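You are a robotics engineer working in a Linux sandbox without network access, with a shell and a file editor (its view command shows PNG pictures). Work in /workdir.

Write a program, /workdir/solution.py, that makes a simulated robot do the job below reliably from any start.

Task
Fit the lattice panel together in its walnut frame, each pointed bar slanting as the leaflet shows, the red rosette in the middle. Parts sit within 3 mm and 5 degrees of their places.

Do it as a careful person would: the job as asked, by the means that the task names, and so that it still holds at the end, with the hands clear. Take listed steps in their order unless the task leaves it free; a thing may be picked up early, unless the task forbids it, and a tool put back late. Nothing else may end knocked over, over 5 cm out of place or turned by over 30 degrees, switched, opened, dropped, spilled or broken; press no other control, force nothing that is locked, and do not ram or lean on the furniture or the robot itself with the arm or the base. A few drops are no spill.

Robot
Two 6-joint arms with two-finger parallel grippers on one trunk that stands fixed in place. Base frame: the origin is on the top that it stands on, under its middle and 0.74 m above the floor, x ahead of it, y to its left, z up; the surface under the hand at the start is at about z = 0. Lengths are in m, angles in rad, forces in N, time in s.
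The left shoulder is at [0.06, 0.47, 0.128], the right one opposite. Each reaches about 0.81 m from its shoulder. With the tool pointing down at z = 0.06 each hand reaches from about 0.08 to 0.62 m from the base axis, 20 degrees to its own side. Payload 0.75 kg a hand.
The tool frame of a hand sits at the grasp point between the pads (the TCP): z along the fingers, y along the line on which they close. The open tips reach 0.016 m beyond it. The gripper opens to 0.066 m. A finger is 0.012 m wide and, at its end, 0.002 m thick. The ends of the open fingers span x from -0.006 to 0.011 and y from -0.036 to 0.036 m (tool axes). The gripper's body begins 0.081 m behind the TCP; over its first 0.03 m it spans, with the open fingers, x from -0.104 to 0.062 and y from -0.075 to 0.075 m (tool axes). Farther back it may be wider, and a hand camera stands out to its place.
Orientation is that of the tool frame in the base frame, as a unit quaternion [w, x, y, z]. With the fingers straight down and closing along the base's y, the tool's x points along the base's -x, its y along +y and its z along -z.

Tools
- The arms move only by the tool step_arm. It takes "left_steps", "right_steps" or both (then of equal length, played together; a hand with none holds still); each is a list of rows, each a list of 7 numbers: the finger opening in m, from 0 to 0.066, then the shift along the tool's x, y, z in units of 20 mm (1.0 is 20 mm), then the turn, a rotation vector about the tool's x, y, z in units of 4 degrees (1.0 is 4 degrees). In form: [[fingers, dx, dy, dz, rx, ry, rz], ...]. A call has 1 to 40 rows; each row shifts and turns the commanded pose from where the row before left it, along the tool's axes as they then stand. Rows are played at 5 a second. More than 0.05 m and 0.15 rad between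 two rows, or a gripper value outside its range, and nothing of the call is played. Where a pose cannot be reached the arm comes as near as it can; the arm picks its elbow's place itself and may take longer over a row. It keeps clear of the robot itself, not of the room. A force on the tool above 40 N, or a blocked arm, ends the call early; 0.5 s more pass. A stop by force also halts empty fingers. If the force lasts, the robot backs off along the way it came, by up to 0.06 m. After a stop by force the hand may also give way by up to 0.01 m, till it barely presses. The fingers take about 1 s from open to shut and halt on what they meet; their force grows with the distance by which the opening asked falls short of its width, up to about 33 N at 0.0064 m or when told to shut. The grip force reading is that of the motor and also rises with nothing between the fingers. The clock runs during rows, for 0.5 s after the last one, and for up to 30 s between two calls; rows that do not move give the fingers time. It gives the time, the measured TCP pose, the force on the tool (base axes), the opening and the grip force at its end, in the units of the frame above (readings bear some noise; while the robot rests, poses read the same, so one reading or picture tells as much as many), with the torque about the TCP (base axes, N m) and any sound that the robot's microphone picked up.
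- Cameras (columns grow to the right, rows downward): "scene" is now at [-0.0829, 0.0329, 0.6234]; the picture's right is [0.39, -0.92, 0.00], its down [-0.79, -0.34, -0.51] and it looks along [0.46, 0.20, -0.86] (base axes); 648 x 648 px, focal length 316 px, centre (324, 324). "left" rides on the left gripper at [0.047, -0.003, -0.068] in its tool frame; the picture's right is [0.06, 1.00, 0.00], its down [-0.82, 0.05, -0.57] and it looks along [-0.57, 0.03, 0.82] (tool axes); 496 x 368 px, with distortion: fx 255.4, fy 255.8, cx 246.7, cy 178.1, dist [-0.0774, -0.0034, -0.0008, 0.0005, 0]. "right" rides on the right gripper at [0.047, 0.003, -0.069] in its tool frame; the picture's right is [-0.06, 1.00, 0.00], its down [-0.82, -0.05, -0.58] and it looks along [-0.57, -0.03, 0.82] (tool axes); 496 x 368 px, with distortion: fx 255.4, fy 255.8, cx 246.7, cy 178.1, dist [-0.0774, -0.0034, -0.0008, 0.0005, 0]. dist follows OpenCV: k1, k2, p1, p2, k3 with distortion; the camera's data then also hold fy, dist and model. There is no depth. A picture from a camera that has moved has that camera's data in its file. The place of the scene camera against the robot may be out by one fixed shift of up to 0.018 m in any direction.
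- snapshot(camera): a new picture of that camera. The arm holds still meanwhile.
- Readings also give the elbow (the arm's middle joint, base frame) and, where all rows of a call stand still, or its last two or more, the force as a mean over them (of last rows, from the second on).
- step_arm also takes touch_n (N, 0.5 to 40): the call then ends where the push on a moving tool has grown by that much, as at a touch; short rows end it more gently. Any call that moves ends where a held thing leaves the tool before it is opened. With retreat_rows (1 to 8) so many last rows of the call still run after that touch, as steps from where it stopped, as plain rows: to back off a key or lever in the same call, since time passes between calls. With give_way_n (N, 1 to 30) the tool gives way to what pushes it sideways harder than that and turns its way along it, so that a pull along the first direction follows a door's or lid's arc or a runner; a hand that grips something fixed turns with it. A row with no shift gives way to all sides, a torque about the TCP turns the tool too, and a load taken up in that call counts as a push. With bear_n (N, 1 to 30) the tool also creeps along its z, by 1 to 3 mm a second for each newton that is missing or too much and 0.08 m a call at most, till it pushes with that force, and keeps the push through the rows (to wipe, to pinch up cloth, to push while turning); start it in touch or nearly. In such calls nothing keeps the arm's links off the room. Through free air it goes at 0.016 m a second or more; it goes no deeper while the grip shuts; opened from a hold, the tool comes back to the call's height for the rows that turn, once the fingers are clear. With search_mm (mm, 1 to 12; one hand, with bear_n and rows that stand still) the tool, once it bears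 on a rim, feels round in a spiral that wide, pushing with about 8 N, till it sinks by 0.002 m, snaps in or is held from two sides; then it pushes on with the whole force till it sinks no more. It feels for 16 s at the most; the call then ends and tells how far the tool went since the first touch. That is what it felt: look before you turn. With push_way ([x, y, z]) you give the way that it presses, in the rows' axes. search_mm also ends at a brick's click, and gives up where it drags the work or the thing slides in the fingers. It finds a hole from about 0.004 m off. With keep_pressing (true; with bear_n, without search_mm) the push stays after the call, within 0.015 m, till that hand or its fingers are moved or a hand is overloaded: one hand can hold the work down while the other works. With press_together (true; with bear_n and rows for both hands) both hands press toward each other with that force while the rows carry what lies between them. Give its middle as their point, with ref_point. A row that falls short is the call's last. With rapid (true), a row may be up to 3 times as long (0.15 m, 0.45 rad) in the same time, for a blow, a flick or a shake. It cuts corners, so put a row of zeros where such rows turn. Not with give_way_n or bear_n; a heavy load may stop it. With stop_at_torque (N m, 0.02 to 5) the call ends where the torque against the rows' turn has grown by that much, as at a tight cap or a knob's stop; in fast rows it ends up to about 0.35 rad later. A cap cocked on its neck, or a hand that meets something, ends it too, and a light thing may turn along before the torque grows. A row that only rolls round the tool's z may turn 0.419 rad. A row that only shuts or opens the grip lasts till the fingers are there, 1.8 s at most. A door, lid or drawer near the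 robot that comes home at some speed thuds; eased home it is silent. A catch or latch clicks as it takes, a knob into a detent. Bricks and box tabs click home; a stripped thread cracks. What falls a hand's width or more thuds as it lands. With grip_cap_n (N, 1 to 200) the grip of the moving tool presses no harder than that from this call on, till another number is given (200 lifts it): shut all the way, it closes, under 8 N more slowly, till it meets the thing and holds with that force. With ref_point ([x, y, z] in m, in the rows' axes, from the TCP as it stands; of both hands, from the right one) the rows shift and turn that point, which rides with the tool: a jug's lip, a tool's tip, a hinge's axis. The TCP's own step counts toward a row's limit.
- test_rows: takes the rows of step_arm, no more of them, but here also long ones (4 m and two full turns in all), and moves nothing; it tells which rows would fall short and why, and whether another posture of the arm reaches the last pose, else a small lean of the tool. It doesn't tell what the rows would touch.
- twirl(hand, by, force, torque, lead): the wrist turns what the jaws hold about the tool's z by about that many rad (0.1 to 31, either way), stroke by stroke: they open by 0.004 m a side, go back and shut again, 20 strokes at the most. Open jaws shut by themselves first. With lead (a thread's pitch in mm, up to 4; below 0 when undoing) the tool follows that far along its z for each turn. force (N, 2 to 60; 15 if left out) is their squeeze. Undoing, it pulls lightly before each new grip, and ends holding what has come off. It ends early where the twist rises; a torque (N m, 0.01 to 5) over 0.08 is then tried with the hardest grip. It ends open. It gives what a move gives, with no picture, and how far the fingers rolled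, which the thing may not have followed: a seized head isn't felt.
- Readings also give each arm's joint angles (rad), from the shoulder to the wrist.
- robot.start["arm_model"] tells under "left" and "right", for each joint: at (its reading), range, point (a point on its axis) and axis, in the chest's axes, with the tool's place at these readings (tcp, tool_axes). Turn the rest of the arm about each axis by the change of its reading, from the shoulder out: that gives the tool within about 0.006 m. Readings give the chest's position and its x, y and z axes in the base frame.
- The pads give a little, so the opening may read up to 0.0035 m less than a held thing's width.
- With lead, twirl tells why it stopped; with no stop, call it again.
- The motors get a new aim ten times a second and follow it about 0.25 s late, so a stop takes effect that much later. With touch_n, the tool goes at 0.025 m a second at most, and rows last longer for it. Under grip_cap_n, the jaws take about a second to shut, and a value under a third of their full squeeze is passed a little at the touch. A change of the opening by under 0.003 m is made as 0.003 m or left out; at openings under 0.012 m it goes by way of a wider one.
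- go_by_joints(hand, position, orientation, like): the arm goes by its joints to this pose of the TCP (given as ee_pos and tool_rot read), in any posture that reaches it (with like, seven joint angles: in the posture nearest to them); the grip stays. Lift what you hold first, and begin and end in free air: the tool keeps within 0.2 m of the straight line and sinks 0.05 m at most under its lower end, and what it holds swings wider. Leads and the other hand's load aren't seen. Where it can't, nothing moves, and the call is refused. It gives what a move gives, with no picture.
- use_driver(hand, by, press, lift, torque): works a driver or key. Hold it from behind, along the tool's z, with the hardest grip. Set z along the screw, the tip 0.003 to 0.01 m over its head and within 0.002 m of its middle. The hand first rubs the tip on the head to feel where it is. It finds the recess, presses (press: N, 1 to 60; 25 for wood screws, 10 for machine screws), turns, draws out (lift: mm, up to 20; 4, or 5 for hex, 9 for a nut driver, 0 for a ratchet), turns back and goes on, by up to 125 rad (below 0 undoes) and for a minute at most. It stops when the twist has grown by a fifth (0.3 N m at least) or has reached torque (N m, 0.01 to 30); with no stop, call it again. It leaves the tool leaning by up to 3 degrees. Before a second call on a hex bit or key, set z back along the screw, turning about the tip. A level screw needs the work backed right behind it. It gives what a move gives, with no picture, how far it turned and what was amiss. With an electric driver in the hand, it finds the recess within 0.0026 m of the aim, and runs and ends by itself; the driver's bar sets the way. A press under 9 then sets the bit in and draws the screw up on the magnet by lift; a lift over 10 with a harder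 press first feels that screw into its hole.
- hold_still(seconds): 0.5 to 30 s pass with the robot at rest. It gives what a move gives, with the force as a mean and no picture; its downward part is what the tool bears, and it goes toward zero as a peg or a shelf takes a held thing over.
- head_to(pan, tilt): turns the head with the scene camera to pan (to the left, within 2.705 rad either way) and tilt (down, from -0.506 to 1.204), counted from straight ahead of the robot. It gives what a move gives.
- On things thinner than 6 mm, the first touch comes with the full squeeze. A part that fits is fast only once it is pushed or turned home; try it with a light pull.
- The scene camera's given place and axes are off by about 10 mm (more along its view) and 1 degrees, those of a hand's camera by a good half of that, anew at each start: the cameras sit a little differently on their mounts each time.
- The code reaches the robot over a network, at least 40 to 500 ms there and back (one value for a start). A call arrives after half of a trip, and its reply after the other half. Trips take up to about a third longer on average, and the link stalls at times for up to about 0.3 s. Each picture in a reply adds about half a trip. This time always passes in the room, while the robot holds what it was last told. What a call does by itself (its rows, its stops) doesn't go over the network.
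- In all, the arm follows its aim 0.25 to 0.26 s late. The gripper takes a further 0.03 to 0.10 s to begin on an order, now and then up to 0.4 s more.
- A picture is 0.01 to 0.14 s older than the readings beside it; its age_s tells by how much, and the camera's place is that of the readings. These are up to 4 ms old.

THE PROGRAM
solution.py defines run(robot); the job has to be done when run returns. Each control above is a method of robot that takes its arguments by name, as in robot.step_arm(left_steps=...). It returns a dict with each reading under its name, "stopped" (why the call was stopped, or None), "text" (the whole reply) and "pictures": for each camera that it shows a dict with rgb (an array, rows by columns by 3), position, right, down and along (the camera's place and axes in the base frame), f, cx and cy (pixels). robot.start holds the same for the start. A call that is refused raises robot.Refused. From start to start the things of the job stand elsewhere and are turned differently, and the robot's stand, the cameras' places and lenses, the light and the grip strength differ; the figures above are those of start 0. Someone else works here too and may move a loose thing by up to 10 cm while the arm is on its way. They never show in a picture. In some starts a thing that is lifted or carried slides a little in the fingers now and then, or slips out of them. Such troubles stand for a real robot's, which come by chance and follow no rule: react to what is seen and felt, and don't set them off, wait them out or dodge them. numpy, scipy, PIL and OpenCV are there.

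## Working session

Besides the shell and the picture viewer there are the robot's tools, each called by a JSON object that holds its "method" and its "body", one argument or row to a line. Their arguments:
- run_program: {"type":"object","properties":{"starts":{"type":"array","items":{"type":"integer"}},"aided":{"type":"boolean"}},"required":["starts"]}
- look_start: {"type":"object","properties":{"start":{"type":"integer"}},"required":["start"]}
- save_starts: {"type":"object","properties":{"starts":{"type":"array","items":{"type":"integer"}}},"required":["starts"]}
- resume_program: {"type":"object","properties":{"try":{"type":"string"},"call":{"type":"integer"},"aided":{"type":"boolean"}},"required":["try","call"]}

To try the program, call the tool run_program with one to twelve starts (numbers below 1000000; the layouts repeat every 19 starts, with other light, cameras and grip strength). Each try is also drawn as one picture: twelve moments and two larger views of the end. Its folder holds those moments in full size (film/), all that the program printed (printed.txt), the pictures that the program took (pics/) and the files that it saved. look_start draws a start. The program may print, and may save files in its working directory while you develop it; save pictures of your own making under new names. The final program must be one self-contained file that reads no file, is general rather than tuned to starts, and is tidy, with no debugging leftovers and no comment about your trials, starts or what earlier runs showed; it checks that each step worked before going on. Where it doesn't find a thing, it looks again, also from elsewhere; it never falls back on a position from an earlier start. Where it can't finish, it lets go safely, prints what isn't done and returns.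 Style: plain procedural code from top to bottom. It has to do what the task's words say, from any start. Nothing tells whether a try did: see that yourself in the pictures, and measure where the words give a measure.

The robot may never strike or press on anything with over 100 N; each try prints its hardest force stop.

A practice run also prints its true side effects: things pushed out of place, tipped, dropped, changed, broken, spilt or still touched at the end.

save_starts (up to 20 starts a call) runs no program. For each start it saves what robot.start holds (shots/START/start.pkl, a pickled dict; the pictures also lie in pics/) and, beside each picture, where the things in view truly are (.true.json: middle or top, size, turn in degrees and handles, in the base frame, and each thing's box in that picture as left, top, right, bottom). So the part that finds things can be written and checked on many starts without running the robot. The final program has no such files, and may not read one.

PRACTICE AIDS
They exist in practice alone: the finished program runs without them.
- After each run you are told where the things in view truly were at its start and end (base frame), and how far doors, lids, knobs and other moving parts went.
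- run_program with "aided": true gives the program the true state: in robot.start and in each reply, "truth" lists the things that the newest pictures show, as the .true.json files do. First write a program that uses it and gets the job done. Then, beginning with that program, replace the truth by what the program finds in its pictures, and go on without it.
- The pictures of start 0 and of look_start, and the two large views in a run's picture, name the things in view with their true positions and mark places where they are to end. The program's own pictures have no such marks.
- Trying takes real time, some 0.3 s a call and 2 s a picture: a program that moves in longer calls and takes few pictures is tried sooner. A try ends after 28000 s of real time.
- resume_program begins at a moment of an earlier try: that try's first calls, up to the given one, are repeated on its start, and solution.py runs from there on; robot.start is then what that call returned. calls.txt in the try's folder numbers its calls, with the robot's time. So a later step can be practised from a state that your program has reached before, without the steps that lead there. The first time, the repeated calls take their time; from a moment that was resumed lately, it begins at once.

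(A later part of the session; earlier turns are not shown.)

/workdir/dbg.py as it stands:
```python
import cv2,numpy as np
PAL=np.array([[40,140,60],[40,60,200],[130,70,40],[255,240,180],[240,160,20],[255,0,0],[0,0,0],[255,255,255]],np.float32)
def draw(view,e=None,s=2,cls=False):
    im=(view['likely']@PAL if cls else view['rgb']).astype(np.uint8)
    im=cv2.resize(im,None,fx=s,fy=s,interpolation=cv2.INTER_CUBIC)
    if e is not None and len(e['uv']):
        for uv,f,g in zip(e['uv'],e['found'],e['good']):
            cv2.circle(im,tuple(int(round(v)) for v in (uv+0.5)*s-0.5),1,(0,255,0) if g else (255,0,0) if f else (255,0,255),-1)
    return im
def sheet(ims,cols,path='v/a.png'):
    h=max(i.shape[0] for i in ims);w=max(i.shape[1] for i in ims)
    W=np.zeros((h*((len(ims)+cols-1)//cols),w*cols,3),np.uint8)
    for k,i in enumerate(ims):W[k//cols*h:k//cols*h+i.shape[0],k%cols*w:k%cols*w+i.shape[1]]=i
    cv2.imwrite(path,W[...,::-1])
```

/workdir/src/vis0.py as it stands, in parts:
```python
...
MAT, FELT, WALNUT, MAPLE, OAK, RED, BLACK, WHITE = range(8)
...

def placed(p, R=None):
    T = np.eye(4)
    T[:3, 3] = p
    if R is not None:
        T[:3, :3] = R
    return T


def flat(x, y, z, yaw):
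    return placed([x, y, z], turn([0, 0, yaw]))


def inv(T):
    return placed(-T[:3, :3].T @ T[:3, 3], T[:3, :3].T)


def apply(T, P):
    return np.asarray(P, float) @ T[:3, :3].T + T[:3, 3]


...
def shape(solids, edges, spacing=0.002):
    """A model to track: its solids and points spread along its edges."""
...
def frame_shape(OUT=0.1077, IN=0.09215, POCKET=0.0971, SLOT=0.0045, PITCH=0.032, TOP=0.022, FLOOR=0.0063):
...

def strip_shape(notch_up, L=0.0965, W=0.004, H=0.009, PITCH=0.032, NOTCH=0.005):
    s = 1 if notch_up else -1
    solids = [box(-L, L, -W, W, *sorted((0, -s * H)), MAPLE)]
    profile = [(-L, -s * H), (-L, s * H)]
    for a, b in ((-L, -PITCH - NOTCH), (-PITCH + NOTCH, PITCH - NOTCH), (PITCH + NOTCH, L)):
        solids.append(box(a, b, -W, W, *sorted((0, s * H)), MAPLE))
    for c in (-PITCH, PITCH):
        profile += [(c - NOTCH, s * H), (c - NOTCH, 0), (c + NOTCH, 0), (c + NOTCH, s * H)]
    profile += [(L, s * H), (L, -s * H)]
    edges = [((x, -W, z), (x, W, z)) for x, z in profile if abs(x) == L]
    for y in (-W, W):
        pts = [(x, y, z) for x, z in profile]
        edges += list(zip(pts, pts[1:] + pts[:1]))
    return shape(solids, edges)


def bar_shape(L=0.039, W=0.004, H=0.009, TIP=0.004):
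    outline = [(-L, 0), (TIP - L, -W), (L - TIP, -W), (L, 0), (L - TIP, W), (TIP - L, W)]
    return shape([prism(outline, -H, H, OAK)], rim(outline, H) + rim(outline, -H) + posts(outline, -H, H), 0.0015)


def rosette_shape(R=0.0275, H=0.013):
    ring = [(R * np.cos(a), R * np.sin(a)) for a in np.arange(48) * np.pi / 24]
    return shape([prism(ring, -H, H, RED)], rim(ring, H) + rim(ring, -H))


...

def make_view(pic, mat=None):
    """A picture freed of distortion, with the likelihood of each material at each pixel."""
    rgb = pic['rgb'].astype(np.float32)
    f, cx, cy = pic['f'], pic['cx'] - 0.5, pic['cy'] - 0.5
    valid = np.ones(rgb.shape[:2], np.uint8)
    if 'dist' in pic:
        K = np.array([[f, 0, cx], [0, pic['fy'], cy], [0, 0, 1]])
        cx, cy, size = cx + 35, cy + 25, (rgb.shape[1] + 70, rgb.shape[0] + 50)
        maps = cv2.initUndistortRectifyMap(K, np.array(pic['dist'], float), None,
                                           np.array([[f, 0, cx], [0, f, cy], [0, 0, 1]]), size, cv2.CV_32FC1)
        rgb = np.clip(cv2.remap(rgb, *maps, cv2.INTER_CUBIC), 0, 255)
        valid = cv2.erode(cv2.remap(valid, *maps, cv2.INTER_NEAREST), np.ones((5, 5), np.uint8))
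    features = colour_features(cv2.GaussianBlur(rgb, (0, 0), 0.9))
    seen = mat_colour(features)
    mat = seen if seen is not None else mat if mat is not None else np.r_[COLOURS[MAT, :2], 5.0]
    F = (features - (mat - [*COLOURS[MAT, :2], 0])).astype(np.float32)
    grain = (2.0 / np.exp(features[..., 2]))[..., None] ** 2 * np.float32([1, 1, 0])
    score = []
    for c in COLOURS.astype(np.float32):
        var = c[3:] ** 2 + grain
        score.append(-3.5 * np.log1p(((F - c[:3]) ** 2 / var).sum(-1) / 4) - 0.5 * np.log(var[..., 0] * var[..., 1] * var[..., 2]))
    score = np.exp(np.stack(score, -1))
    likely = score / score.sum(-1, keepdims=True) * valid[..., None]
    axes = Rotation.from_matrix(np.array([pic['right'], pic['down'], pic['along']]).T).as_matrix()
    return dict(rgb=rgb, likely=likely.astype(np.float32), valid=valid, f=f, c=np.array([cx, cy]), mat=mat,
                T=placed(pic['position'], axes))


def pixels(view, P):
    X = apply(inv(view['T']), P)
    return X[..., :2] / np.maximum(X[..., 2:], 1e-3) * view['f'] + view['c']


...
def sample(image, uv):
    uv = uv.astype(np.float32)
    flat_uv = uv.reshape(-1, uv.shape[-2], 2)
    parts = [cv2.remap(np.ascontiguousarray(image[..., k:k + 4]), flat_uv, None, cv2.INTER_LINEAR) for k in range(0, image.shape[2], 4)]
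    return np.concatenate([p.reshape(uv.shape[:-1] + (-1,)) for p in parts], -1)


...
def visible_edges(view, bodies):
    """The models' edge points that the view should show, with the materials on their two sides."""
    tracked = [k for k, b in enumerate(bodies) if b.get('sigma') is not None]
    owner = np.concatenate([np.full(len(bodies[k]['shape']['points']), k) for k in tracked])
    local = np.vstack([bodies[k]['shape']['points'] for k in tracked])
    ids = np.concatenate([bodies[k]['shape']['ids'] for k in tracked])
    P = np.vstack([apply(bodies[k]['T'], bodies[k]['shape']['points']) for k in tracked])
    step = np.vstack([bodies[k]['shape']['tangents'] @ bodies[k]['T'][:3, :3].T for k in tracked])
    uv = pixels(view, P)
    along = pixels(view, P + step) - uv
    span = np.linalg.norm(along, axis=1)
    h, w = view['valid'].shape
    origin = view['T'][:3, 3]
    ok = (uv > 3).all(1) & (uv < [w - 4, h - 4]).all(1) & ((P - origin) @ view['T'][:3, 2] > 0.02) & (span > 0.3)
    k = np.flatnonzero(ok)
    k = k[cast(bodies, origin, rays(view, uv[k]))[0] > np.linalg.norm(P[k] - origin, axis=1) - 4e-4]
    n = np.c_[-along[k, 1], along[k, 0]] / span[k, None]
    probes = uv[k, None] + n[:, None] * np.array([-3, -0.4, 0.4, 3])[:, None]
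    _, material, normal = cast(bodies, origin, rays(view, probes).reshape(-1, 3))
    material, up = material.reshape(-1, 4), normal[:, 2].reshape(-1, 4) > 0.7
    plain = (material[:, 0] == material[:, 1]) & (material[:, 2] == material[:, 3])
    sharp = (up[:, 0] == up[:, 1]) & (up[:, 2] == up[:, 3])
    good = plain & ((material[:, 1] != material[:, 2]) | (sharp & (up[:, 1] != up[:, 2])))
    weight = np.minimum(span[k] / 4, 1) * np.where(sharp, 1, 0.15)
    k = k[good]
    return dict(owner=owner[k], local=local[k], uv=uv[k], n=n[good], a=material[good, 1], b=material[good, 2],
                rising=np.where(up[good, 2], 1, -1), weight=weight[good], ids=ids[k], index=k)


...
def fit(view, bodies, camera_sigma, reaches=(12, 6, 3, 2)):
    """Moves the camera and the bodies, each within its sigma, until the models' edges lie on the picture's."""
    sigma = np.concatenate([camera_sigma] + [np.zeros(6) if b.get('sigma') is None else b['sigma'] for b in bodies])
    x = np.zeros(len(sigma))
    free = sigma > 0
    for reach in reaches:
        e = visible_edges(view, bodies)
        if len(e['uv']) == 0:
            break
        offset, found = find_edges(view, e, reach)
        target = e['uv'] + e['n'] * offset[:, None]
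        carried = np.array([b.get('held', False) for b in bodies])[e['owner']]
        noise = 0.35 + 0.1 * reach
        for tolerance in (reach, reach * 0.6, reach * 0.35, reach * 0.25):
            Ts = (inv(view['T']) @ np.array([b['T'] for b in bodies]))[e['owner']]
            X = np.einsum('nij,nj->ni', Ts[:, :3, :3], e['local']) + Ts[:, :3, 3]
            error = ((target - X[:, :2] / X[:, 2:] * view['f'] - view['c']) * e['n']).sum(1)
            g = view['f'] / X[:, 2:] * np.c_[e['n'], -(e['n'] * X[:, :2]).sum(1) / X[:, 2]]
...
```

View /workdir/v/a.png

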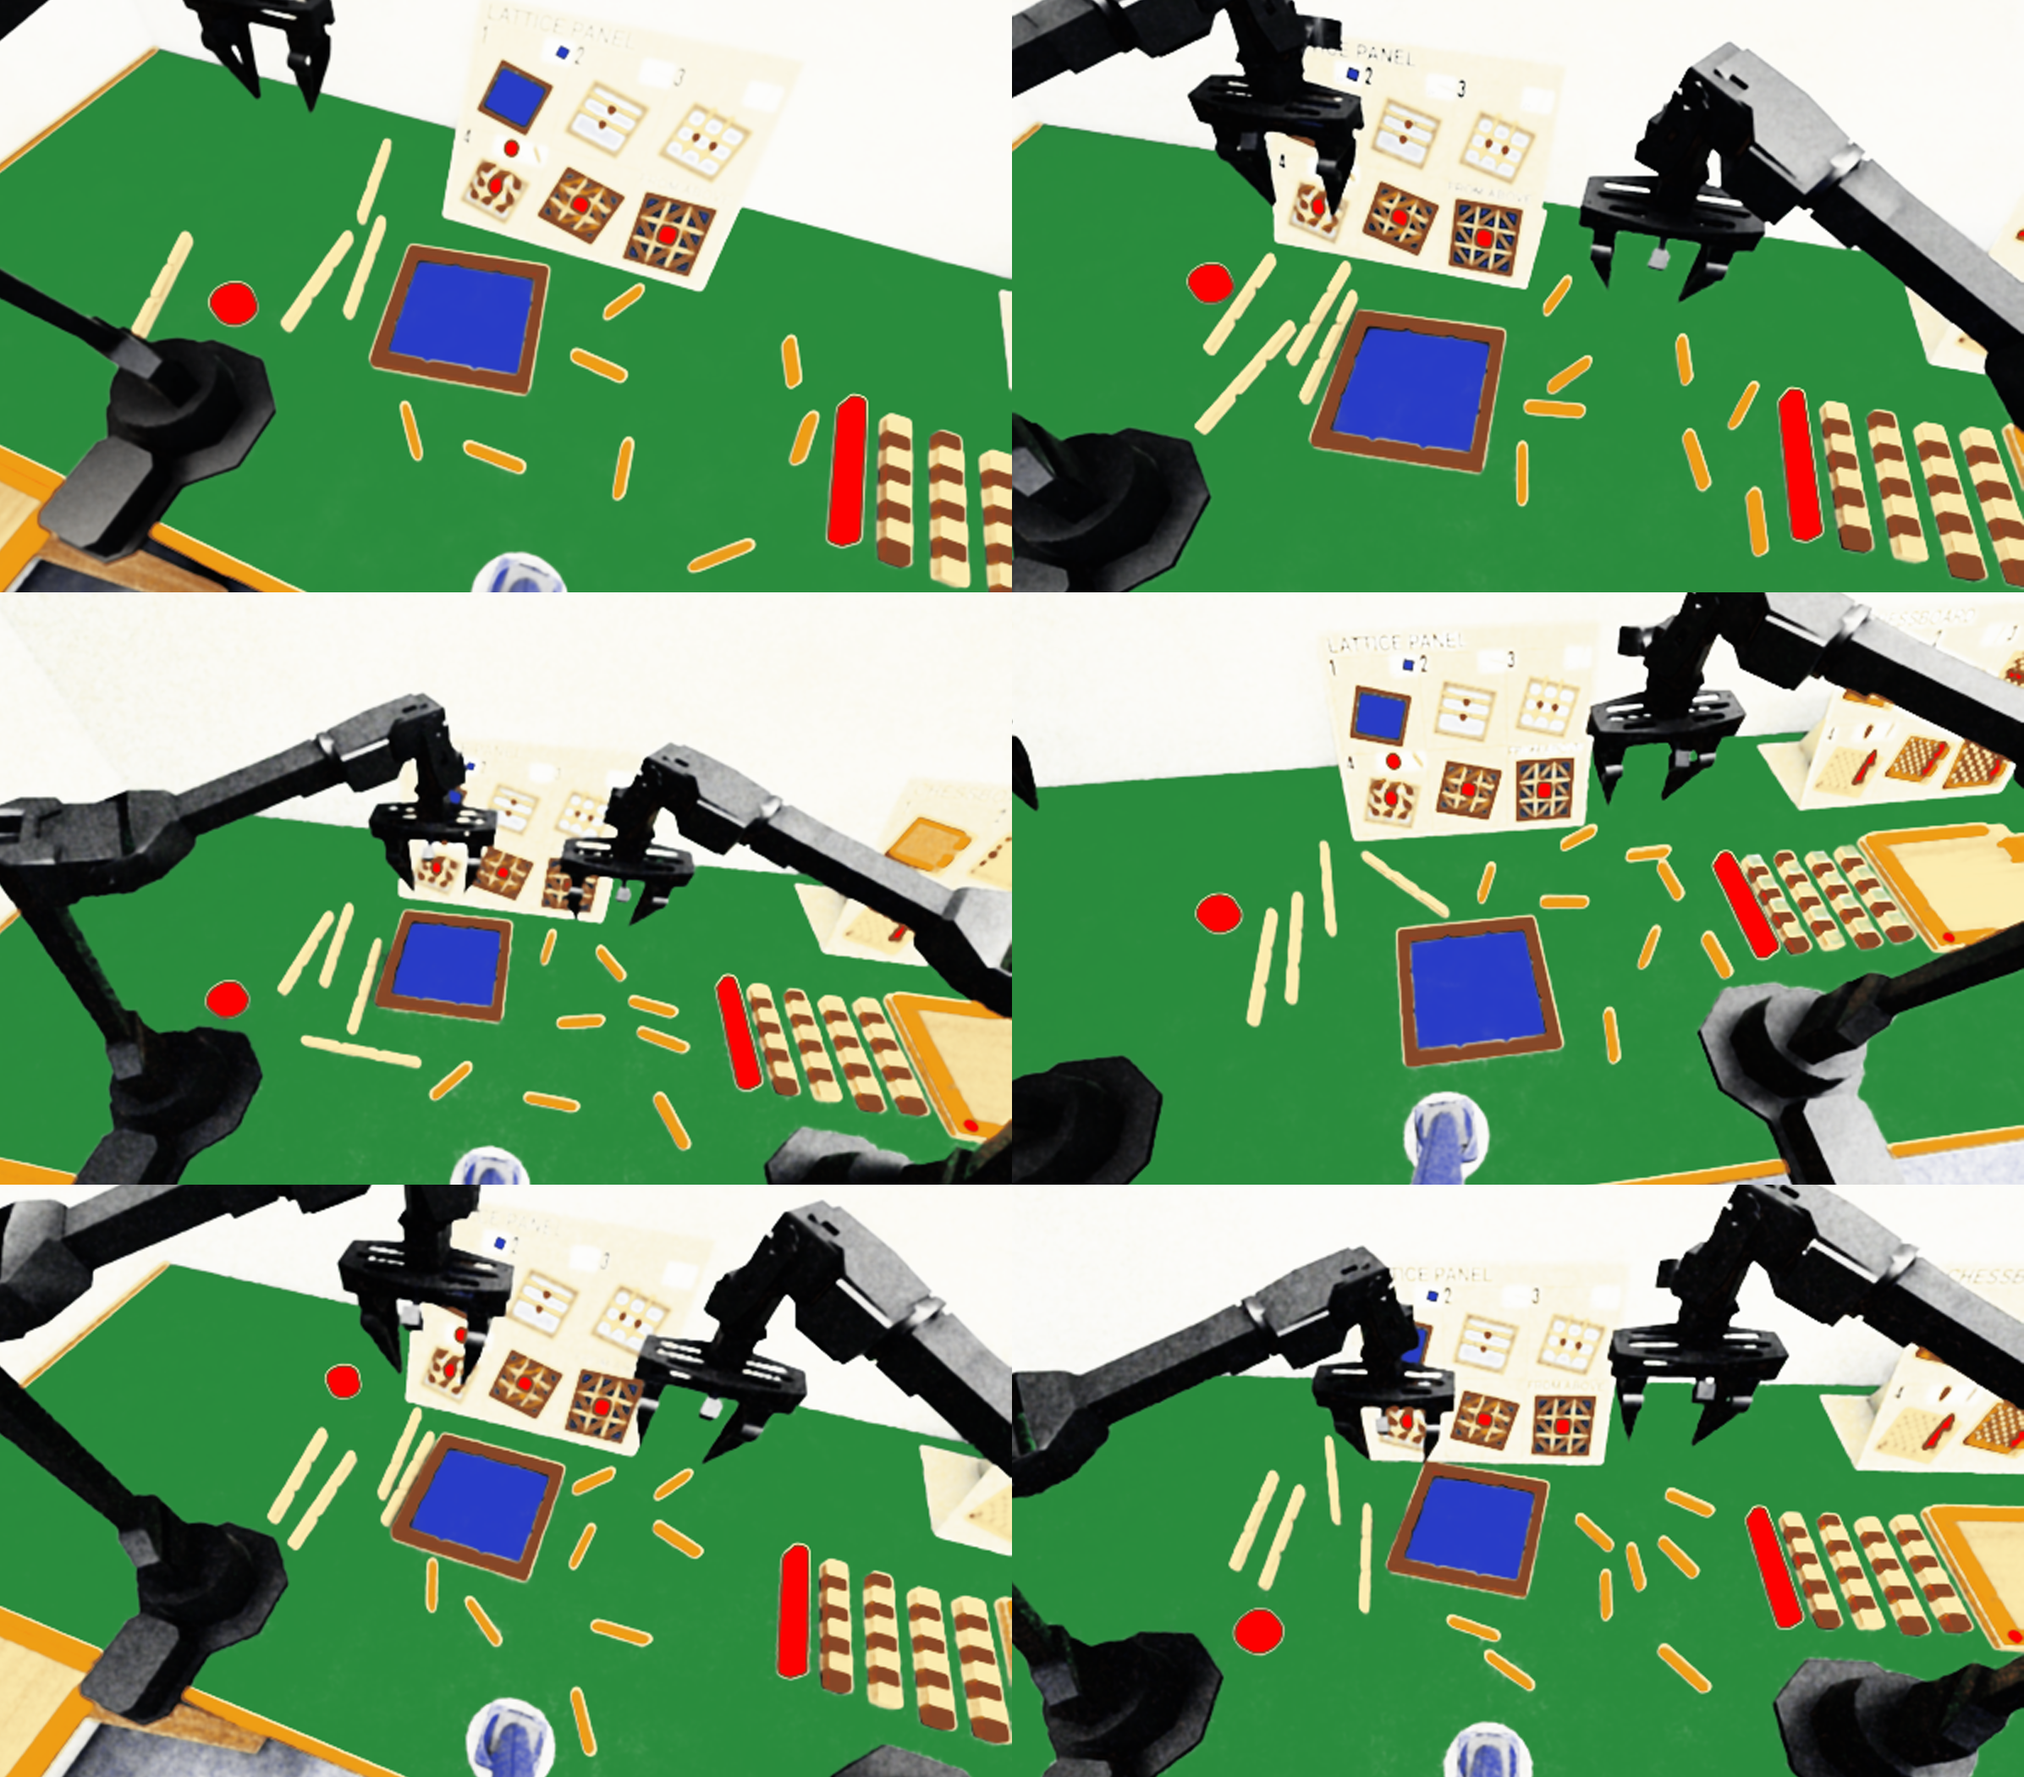

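```bash
cd /workdir && cp src/vis0.py src/a_vision.py && python3 - <<'E'
s=open('src/a_vision.py').read()
s=s.replace('NOTCH=0.005','NOTCH=0.0048').replace('TIP=0.004)','TIP=0.0043)')
s=s.replace('''    axes = Rotation.from_matrix(np.array([pic['right'], pic['down'], pic['along']]).T).as_matrix()
    return dict(rgb=rgb, likely=likely.astype(np.float32), valid=valid, f=f, c=np.array([cx, cy]), mat=mat,
                T=placed(pic['position'], axes))''','''    return dict(rgb=rgb, likely=likely.astype(np.float32), valid=valid, f=f, c=np.array([cx, cy]), mat=mat, T=camera_pose(pic))''')
s=s.replace('''def make_view(''','''def camera_pose(pic):
    return placed(pic['position'], squared([pic['right'], pic['down'], pic['along']]))


def make_view(''')
s=s.replace('''def placed(''','''def squared(axes):
    return Rotation.from_matrix(np.array(axes).T).as_matrix()


def placed(''',1)
s=s.replace('''def inv(T)''','''def yaw_of(T):
    return np.arctan2(T[1, 0], T[0, 0])


def wrapped(angle, period=2 * np.pi):
    return (angle + period / 2) % period - period / 2


def inv(T)''',1)
s=s.replace('''    for reach in reaches:
        e = visible_edges(view, bodies)
        if len(e['uv']) == 0:
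            break
''','''    for reach in reaches:
        e = visible_edges(view, bodies)
        if len(e['uv']) < 5:
            return None
''')
s=s.replace('''    k = np.flatnonzero(ok)
''','''    k = np.flatnonzero(ok)
''')
s=s.replace("    flat_uv = uv.reshape(-1, uv.shape[-2], 2)\n","    flat_uv = uv.reshape(-1, uv.shape[-2], 2)\n")
open('src/a_vision.py','w').write(s)
E
cat > src/b_find.py <<'E'


# ---------------------------------------------------------------- finding things

SHAPES = dict(frame=frame_shape(), lower=strip_shape(True), upper=strip_shape(False), bar=bar_shape(), rosette=rosette_shape())
# per kind: materials, half length, half width and height
OUTLINES = dict(frame=([WALNUT], 0.1077, 0.1077, 0.022), strip=([MAPLE, WHITE], 0.0965, 0.004, 0.018),
                bar=([OAK], 0.037, 0.004, 0.018), rosette=([RED], 0.0275, 0.0275, 0.026))
LEAN = 0.364
TABLE = (np.array([0.33, 0.0]), np.array([0.36, 0.8]))


def table_grid(centre, half, cell):
    xs, ys = (c + np.arange(-h, h + cell / 2, cell) for c, h in zip(centre, np.broadcast_to(half, 2)))
    return np.stack(np.meshgrid(xs, ys, 0.0, indexing='ij'), -1)[:, :, 0]


def seen_at(view, P):
    """The likelihood of each material where the view shows these points; all zero outside the picture."""
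    ahead = (P - view['T'][:3, 3]) @ view['T'][:3, 2] > 0.02
    return sample(view['likely'], np.where(ahead[..., None], pixels(view, P), -9))


def outline_masks(kind, yaw, cell):
    """From above: the inside of a thing, a band along its sides and the spots beyond its ends."""
    _, length, width, _ = OUTLINES[kind]
    n = int(np.ceil((np.hypot(length, width) + 0.014) / cell))
    x, y = np.meshgrid(np.arange(-n, n + 1) * cell, np.arange(-n, n + 1) * cell, indexing='ij')
    u, v = np.abs(x * np.cos(yaw) + y * np.sin(yaw)), np.abs(y * np.cos(yaw) - x * np.sin(yaw))
    if kind == 'frame':
        off = np.abs(np.maximum(u, v) - 0.1) - 0.0077
    elif kind == 'rosette':
        off = np.hypot(u, v) - length
    else:
        off = np.maximum(u - length, v - width)
    band = (off > 0.005) & (off < 0.011)
    masks = [off < -0.001, band, band & (v < width) if width < length else band]
    return [m.astype(np.float32) / m.sum() for m in masks]


def find_things(view, kind, centre, half, cell, least=0.5):
    """Places (score, pose) where the view shows a thing of this kind standing on the table, the best first."""
    materials, length, width, height = OUTLINES[kind]
    grid = table_grid(centre, np.add(half, length), cell)
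    levels = np.stack([seen_at(view, grid + [0, 0, height * k]) for k in (0.3 if kind == 'frame' else 0.15, 0.5, 0.85)])
    hidden = 1 - levels.sum(-1) + levels[..., BLACK]
    solid = (levels[..., materials].sum(-1) + 0.45 * hidden).min(0)
    ground = (levels[..., MAT] + levels[..., FELT] + 0.45 * hidden).max(0)
    beside = solid if kind == 'frame' else (solid + 1 - ground) / 2
    yaws = np.radians(dict(frame=np.arange(-45, 45, 3), strip=np.arange(-90, 90, 2.5), bar=np.arange(-90, 90, 6), rosette=[0])[kind])
    scores = []
    for yaw in yaws:
        inside, band, ends = outline_masks(kind, yaw, cell)
        scores.append(cv2.filter2D(solid, -1, inside - 0.3 * ends, borderType=cv2.BORDER_CONSTANT) - 0.8 * cv2.filter2D(beside, -1, band))
    scores = np.array(scores)
    best, which = scores.max(0), scores.argmax(0)
    best[(np.abs(grid[..., :2] - centre) > half).any(-1)] = 0
    found = []
    while best.max() > least and len(found) < 12:
        at = np.unravel_index(best.argmax(), best.shape)
        T = flat(*grid[at][:2], 0 if kind == 'frame' else height / 2, yaws[which[at]])
        found.append((best[at], T))
        best[(np.abs(apply(inv(T), grid)[..., :2]) < [length + 0.012, width + 0.009]).all(-1)] = 0
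    return found


def find_easels(views):
    """For each y of the table, the x from which on a leaflet or the wall stands on it, leaning back."""
    grid = table_grid(*TABLE, 0.004)
    covered = np.zeros(grid.shape[:2], np.uint8)
    for view in views:
        levels = np.stack([seen_at(view, grid + [LEAN * z, 0, z]) for z in np.arange(0.002, 0.16, 0.013)])
        paper = levels[..., MAPLE] + levels[..., WHITE]
        here = (paper[0] > 0.5) & (paper.mean(0) > 0.3) & (levels[..., MAT].max(0) < 0.5) & (grid[..., 0] > 0.3)
        covered |= cv2.morphologyEx(here.astype(np.uint8), cv2.MORPH_OPEN, np.ones((1, 9), np.uint8))
    covered[-1] = 1
    foot = covered.argmax(0)
    foot = cv2.morphologyEx(foot.astype(np.uint8)[None], cv2.MORPH_OPEN, np.ones((1, 25), np.uint8))[0]
    free = (np.arange(len(grid))[:, None] < foot).astype(np.uint8)
    distance = (cv2.distanceTransform(free, cv2.DIST_L2, 5) - cv2.distanceTransform(1 - free, cv2.DIST_L2, 5)) * 0.004
    return dict(y=grid[0, :, 1], x=grid[foot, 0, 0], corner=grid[0, 0, :2], distance=distance)


def easel_distance(easels, P):
    cells = np.rint((np.stack([P[..., 0] - LEAN * P[..., 2], P[..., 1]], -1) - easels['corner']) / 0.004).astype(int)
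    cells = np.clip(cells, 0, np.array(easels['distance'].shape) - 1)
    return np.maximum(easels['distance'][cells[..., 0], cells[..., 1]], P[..., 2] - 0.28)


def read_slants(view, easels):
    """The leaflet's view from above: per cell, row by row, how clearly its bar rises (+) or falls (-) to the right."""
    ys, zs = np.arange(0.7, -0.5, -0.001), np.arange(0.2, -0.02, -0.001)
    foot = np.interp(ys, easels['y'], cv2.medianBlur(easels['x'].astype(np.float32)[None], 5)[0])
    uv = pixels(view, np.stack(np.broadcast_arrays(foot + LEAN * zs[:, None], ys, zs[:, None]), -1))
    likely = sample(view['likely'], uv)
    dark = (likely[..., [WALNUT, FELT, OAK, RED]].sum(-1) > 0.5).astype(np.uint8)
    panel = None
    for contour in cv2.findContours(dark, cv2.RETR_EXTERNAL, cv2.CHAIN_APPROX_NONE)[0]:
        (u, v), size, angle = rect = cv2.minAreaRect(contour)
        square = 60 < min(size) and max(size) < min(140, 1.25 * min(size)) and cv2.contourArea(contour) > 0.85 * size[0] * size[1]
        if square and abs(wrapped(angle, 90)) < 9 and likely[int(v), int(u), RED] > 0.5:
            panel = contour[:, 0]
    if panel is None:
        return None
    rim_px = uv[panel[:, 1], panel[:, 0]].astype(np.float32)
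    corners = rim_px[[(panel @ d).argmax() for d in ([-1, -1], [1, -1], [1, 1], [-1, 1])]]
    centre = corners.mean(0)
    corners = centre + (corners - centre) * np.sqrt(cv2.contourArea(rim_px) / cv2.contourArea(corners))
    to_picture = cv2.getPerspectiveTransform(np.float32([[-1, -1], [1, -1], [1, 1], [-1, 1]]) * np.float32(0.1077), np.float32(corners))
    steps = np.r_[-0.02:-0.007:6j, 0.007:0.02:6j]
    cells = np.array([(c, r) for r in (-0.064, 0, 0.064) for c in (-0.064, 0, 0.064)])
    lines = cells[:, None, None] + np.array([[1, -1], [1, 1]])[:, None] * steps[:, None]
    red = sample(view['rgb'], cv2.perspectiveTransform(lines.reshape(-1, len(steps), 2), to_picture))[..., 0].reshape(9, 2, -1).mean(-1)
    return np.log(red[:, 0] / red[:, 1]).reshape(3, 3)
E
cat > t10.py <<'E'
import sys,pickle,time,json
exec(open('src/a_vision.py').read()+open('src/b_find.py').read())
from dbg import *
np.set_printoptions(precision=2,suppress=True,linewidth=170)
ims=[]
N=dict(frame='walnut',strip='notched',bar='pointed',rosette='red ros')
for s in range(19):
    st=pickle.load(open(f'shots/{s}/start.pkl','rb'))
    v=make_view(st['pictures']['scene']);tr=json.load(open(f'shots/{s}/pics/000_scene.true.json'))['things']
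    t0=time.time();E=find_easels([v]);out=[]
    for k in N:
        F=find_things(v,k,*TABLE,0.003,0.35)
        P=np.array([t['centre'] for t in tr if t['name'].startswith(N[k])]).reshape(-1,3)
        out.append('%s(%d) '%(k,len(P))+' '.join('%.2f/%d'%(a,np.linalg.norm(P[:,:2]-T[:2,3],axis=1).min(initial=.999)*1e3) for a,T in F if easel_distance(E,T[:3,3])>0))
    sl=read_slants(v,E)
    print(s,'%.1fs'%(time.time()-t0),' | '.join(out),'\n    ',None if sl is None else sl.ravel())
    im=draw(v,None,1)
    for x,y in zip(E['x'],E['y']):cv2.circle(im,tuple(int(a) for a in np.clip(pixels(v,[x,y,0]),-9,999)),1,(255,0,0),-1)
    ims.append(im[50:400])
sheet(ims[:18],3)
E
python3 t10.py
```

```text
0 2.5s frame(1) 0.88/14 | strip(4) 0.90/15 0.85/15 0.84/14 0.65/19 0.45/537 0.40/101 | bar(8) 0.83/18 0.83/13 0.82/13 0.82/17 0.80/17 0.80/14 0.80/17 0.80/14 | rosette(1) 0.87/12 
     [ 0.75  0.99 -0.71 -0.79 -0.06 -0.94 -0.43  0.71  0.47]
1 2.4s frame(1) 0.73/20 | strip(4) 0.78/29 0.71/29 0.70/35 0.65/25 | bar(8) 0.89/9 0.88/9 0.88/10 0.87/14 0.85/10 0.84/14 0.84/16 0.80/18 | rosette(1) 0.77/37 0.36/855 
     [ 0.89  1.15 -0.51 -1.15 -0.1  -0.6  -1.13  1.1   0.74]
2 2.5s frame(1) 0.58/28 | strip(4) 0.88/20 0.85/21 0.71/20 0.71/25 0.43/425 0.42/304 | bar(8) 0.82/27 0.80/19 0.76/34 0.75/42 0.74/23 0.71/18 0.71/15 0.69/40 | rosette(1) 0.86/15 0.35/896 
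     None
3 2.6s frame(1) 0.86/5 | strip(4) 0.93/3 0.92/2 0.92/0 0.86/1 0.44/508 | bar(8) 0.83/11 0.80/8 0.79/8 0.79/9 0.78/7 0.76/6 0.76/6 0.76/9 0.46/436 | rosette(1) 0.91/6 0.36/881 
     [ 1.    0.96 -0.99 -0.85 -0.07 -1.19 -0.58  1.11  0.75]
4 2.5s frame(1) 0.85/6 | strip(4) 0.83/2 0.82/6 0.81/8 0.80/5 0.36/533 | bar(8) 0.81/9 0.77/2 0.73/6 0.70/9 0.69/7 0.68/9 0.67/8 0.58/7 | rosette(1) 0.82/4 
     None
5 2.5s frame(1) 0.82/9 | strip(4) 0.83/13 0.81/18 0.80/14 0.80/21 0.43/532 | bar(8) 0.88/12 0.87/12 0.87/10 0.86/12 0.85/11 0.85/9 0.84/14 0.83/13 | rosette(1) 0.85/19 0.38/882 
     None
6 2.5s frame(1) 0.87/14 | strip(4) 0.86/12 0.85/12 0.84/13 0.80/12 0.44/514 | bar(8) 0.84/17 0.82/19 0.80/14 0.80/14 0.79/14 0.79/16 0.77/12 0.76/15 0.36/472 | rosette(1) 0.89/9 0.35/882 
     [ 0.3   0.54 -0.44 -0.79 -0.1  -0.67 -0.56  0.86  0.57]
7 2.3s frame(1) 0.89/5 | strip(4) 0.88/3 0.84/6 0.83/6 0.82/7 0.47/476 | bar(8) 0.89/6 0.89/5 0.88/4 0.88/5 0.86/3 0.86/6 0.85/4 0.85/6 | rosette(1) 0.93/2 0.37/840 0.35/852 
     [ 1.09  1.17 -0.71 -0.99 -0.1  -1.1  -0.57  0.69  0.58]
8 2.4s frame(1) 0.86/12 | strip(4) 0.91/11 0.86/11 0.83/10 0.77/10 0.48/230 0.44/523 | bar(8) 0.80/7 0.80/12 0.75/7 0.73/13 0.71/17 0.67/9 0.65/11 0.61/15 | rosette(1) 0.82/8 0.35/903 
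     [ 0.67  0.96 -0.92 -0.67 -0.09 -1.08 -0.5   1.01  0.62]
9 2.5s frame(1) 0.90/19 | strip(4) 0.94/20 0.89/17 0.87/18 0.84/20 0.37/381 | bar(8) 0.78/20 0.76/25 0.74/22 0.70/23 0.66/20 0.66/25 0.62/24 0.56/27 0.43/385 | rosette(1) 0.88/18 
     [ 0.97  1.08 -0.23 -1.1  -0.03 -0.81 -0.82  0.8   0.72]
10 2.5s frame(1) 0.80/12 | strip(4) 0.87/14 0.77/14 0.75/13 0.74/16 0.41/498 | bar(8) 0.82/31 0.82/22 0.81/17 0.77/16 0.77/29 0.76/22 0.73/19 0.46/489 0.41/25 | rosette(1) 0.78/20 0.36/941 
     None
11 2.5s frame(1) 0.90/3 | strip(4) 0.87/4 0.82/6 0.82/6 0.69/5 0.41/126 | bar(8) 0.87/4 0.87/5 0.83/3 0.83/3 0.82/2 0.82/5 0.78/6 0.77/4 | rosette(1) 0.85/5 0.35/908 
     [ 0.67  0.87 -0.71 -0.72 -0.07 -0.91 -0.52  0.93  0.69]
12 2.4s frame(1) 0.85/26 | strip(4) 0.82/29 0.80/25 0.79/27 0.66/24 | bar(8) 0.82/31 0.82/28 0.81/27 0.80/36 0.79/30 0.79/31 0.78/27 0.76/29 | rosette(1) 0.79/31 0.36/879 
     None
13 2.3s frame(1) 0.87/9 | strip(4) 0.90/8 0.88/7 0.85/8 0.84/6 0.40/448 0.37/941 | bar(8) 0.86/15 0.86/12 0.86/14 0.83/9 0.83/10 0.83/15 0.81/15 0.80/15 | rosette(1) 0.86/8 0.38/877 0.36/865 
     [ 1.    1.06 -1.04 -0.82 -0.09 -1.08 -0.84  0.92  0.8 ]
14 2.5s frame(1) 0.86/17 | strip(4) 0.82/18 0.82/19 0.78/21 0.78/20 0.45/535 | bar(8) 0.85/14 0.82/15 0.81/16 0.79/16 0.77/17 0.75/17 0.74/17 0.72/15 0.36/492 | rosette(1) 0.84/20 
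     None
15 2.6s frame(1) 0.82/8 | strip(4) 0.93/7 0.89/11 0.89/11 0.82/14 0.40/185 | bar(8) 0.79/5 0.78/1 0.76/1 0.75/4 0.73/5 0.72/3 0.68/7 0.58/6 0.36/436 | rosette(1) 0.88/14 
     [ 0.54  0.84 -0.53 -0.89 -0.04 -0.77 -0.52  1.04  0.7 ]
16 2.5s frame(1) 0.85/2 | strip(4) 0.93/8 0.92/6 0.86/10 0.86/14 0.43/501 0.36/997 | bar(8) 0.82/4 0.78/6 0.77/2 0.76/3 0.76/7 0.75/3 0.73/4 0.65/7 0.37/481 | rosette(1) 0.95/10 0.37/759 
     [ 0.85  1.03 -0.33 -1.09 -0.1  -0.65 -0.77  0.75  0.56]
17 2.4s frame(1) 0.88/29 | strip(4) 0.90/24 0.89/30 0.89/25 0.85/22 0.45/527 | bar(8) 0.86/39 0.85/44 0.83/41 0.83/40 0.82/49 0.80/35 0.76/35 0.76/39 | rosette(1) 0.94/21 0.37/880 
     [ 0.76  0.96 -0.71 -0.67 -0.08 -1.05 -0.23  0.88  0.47]
18 2.4s frame(1) 0.70/19 | strip(4) 0.92/19 0.90/23 0.87/28 0.87/26 0.46/176 | bar(8) 0.85/16 0.85/15 0.84/10 0.83/10 0.82/13 0.78/6 0.78/18 0.75/10 0.39/430 | rosette(1) 0.93/33 
     [ 0.71  1.03 -0.6  -0.77 -0.07 -0.9  -0.4   0.74  0.48]
```

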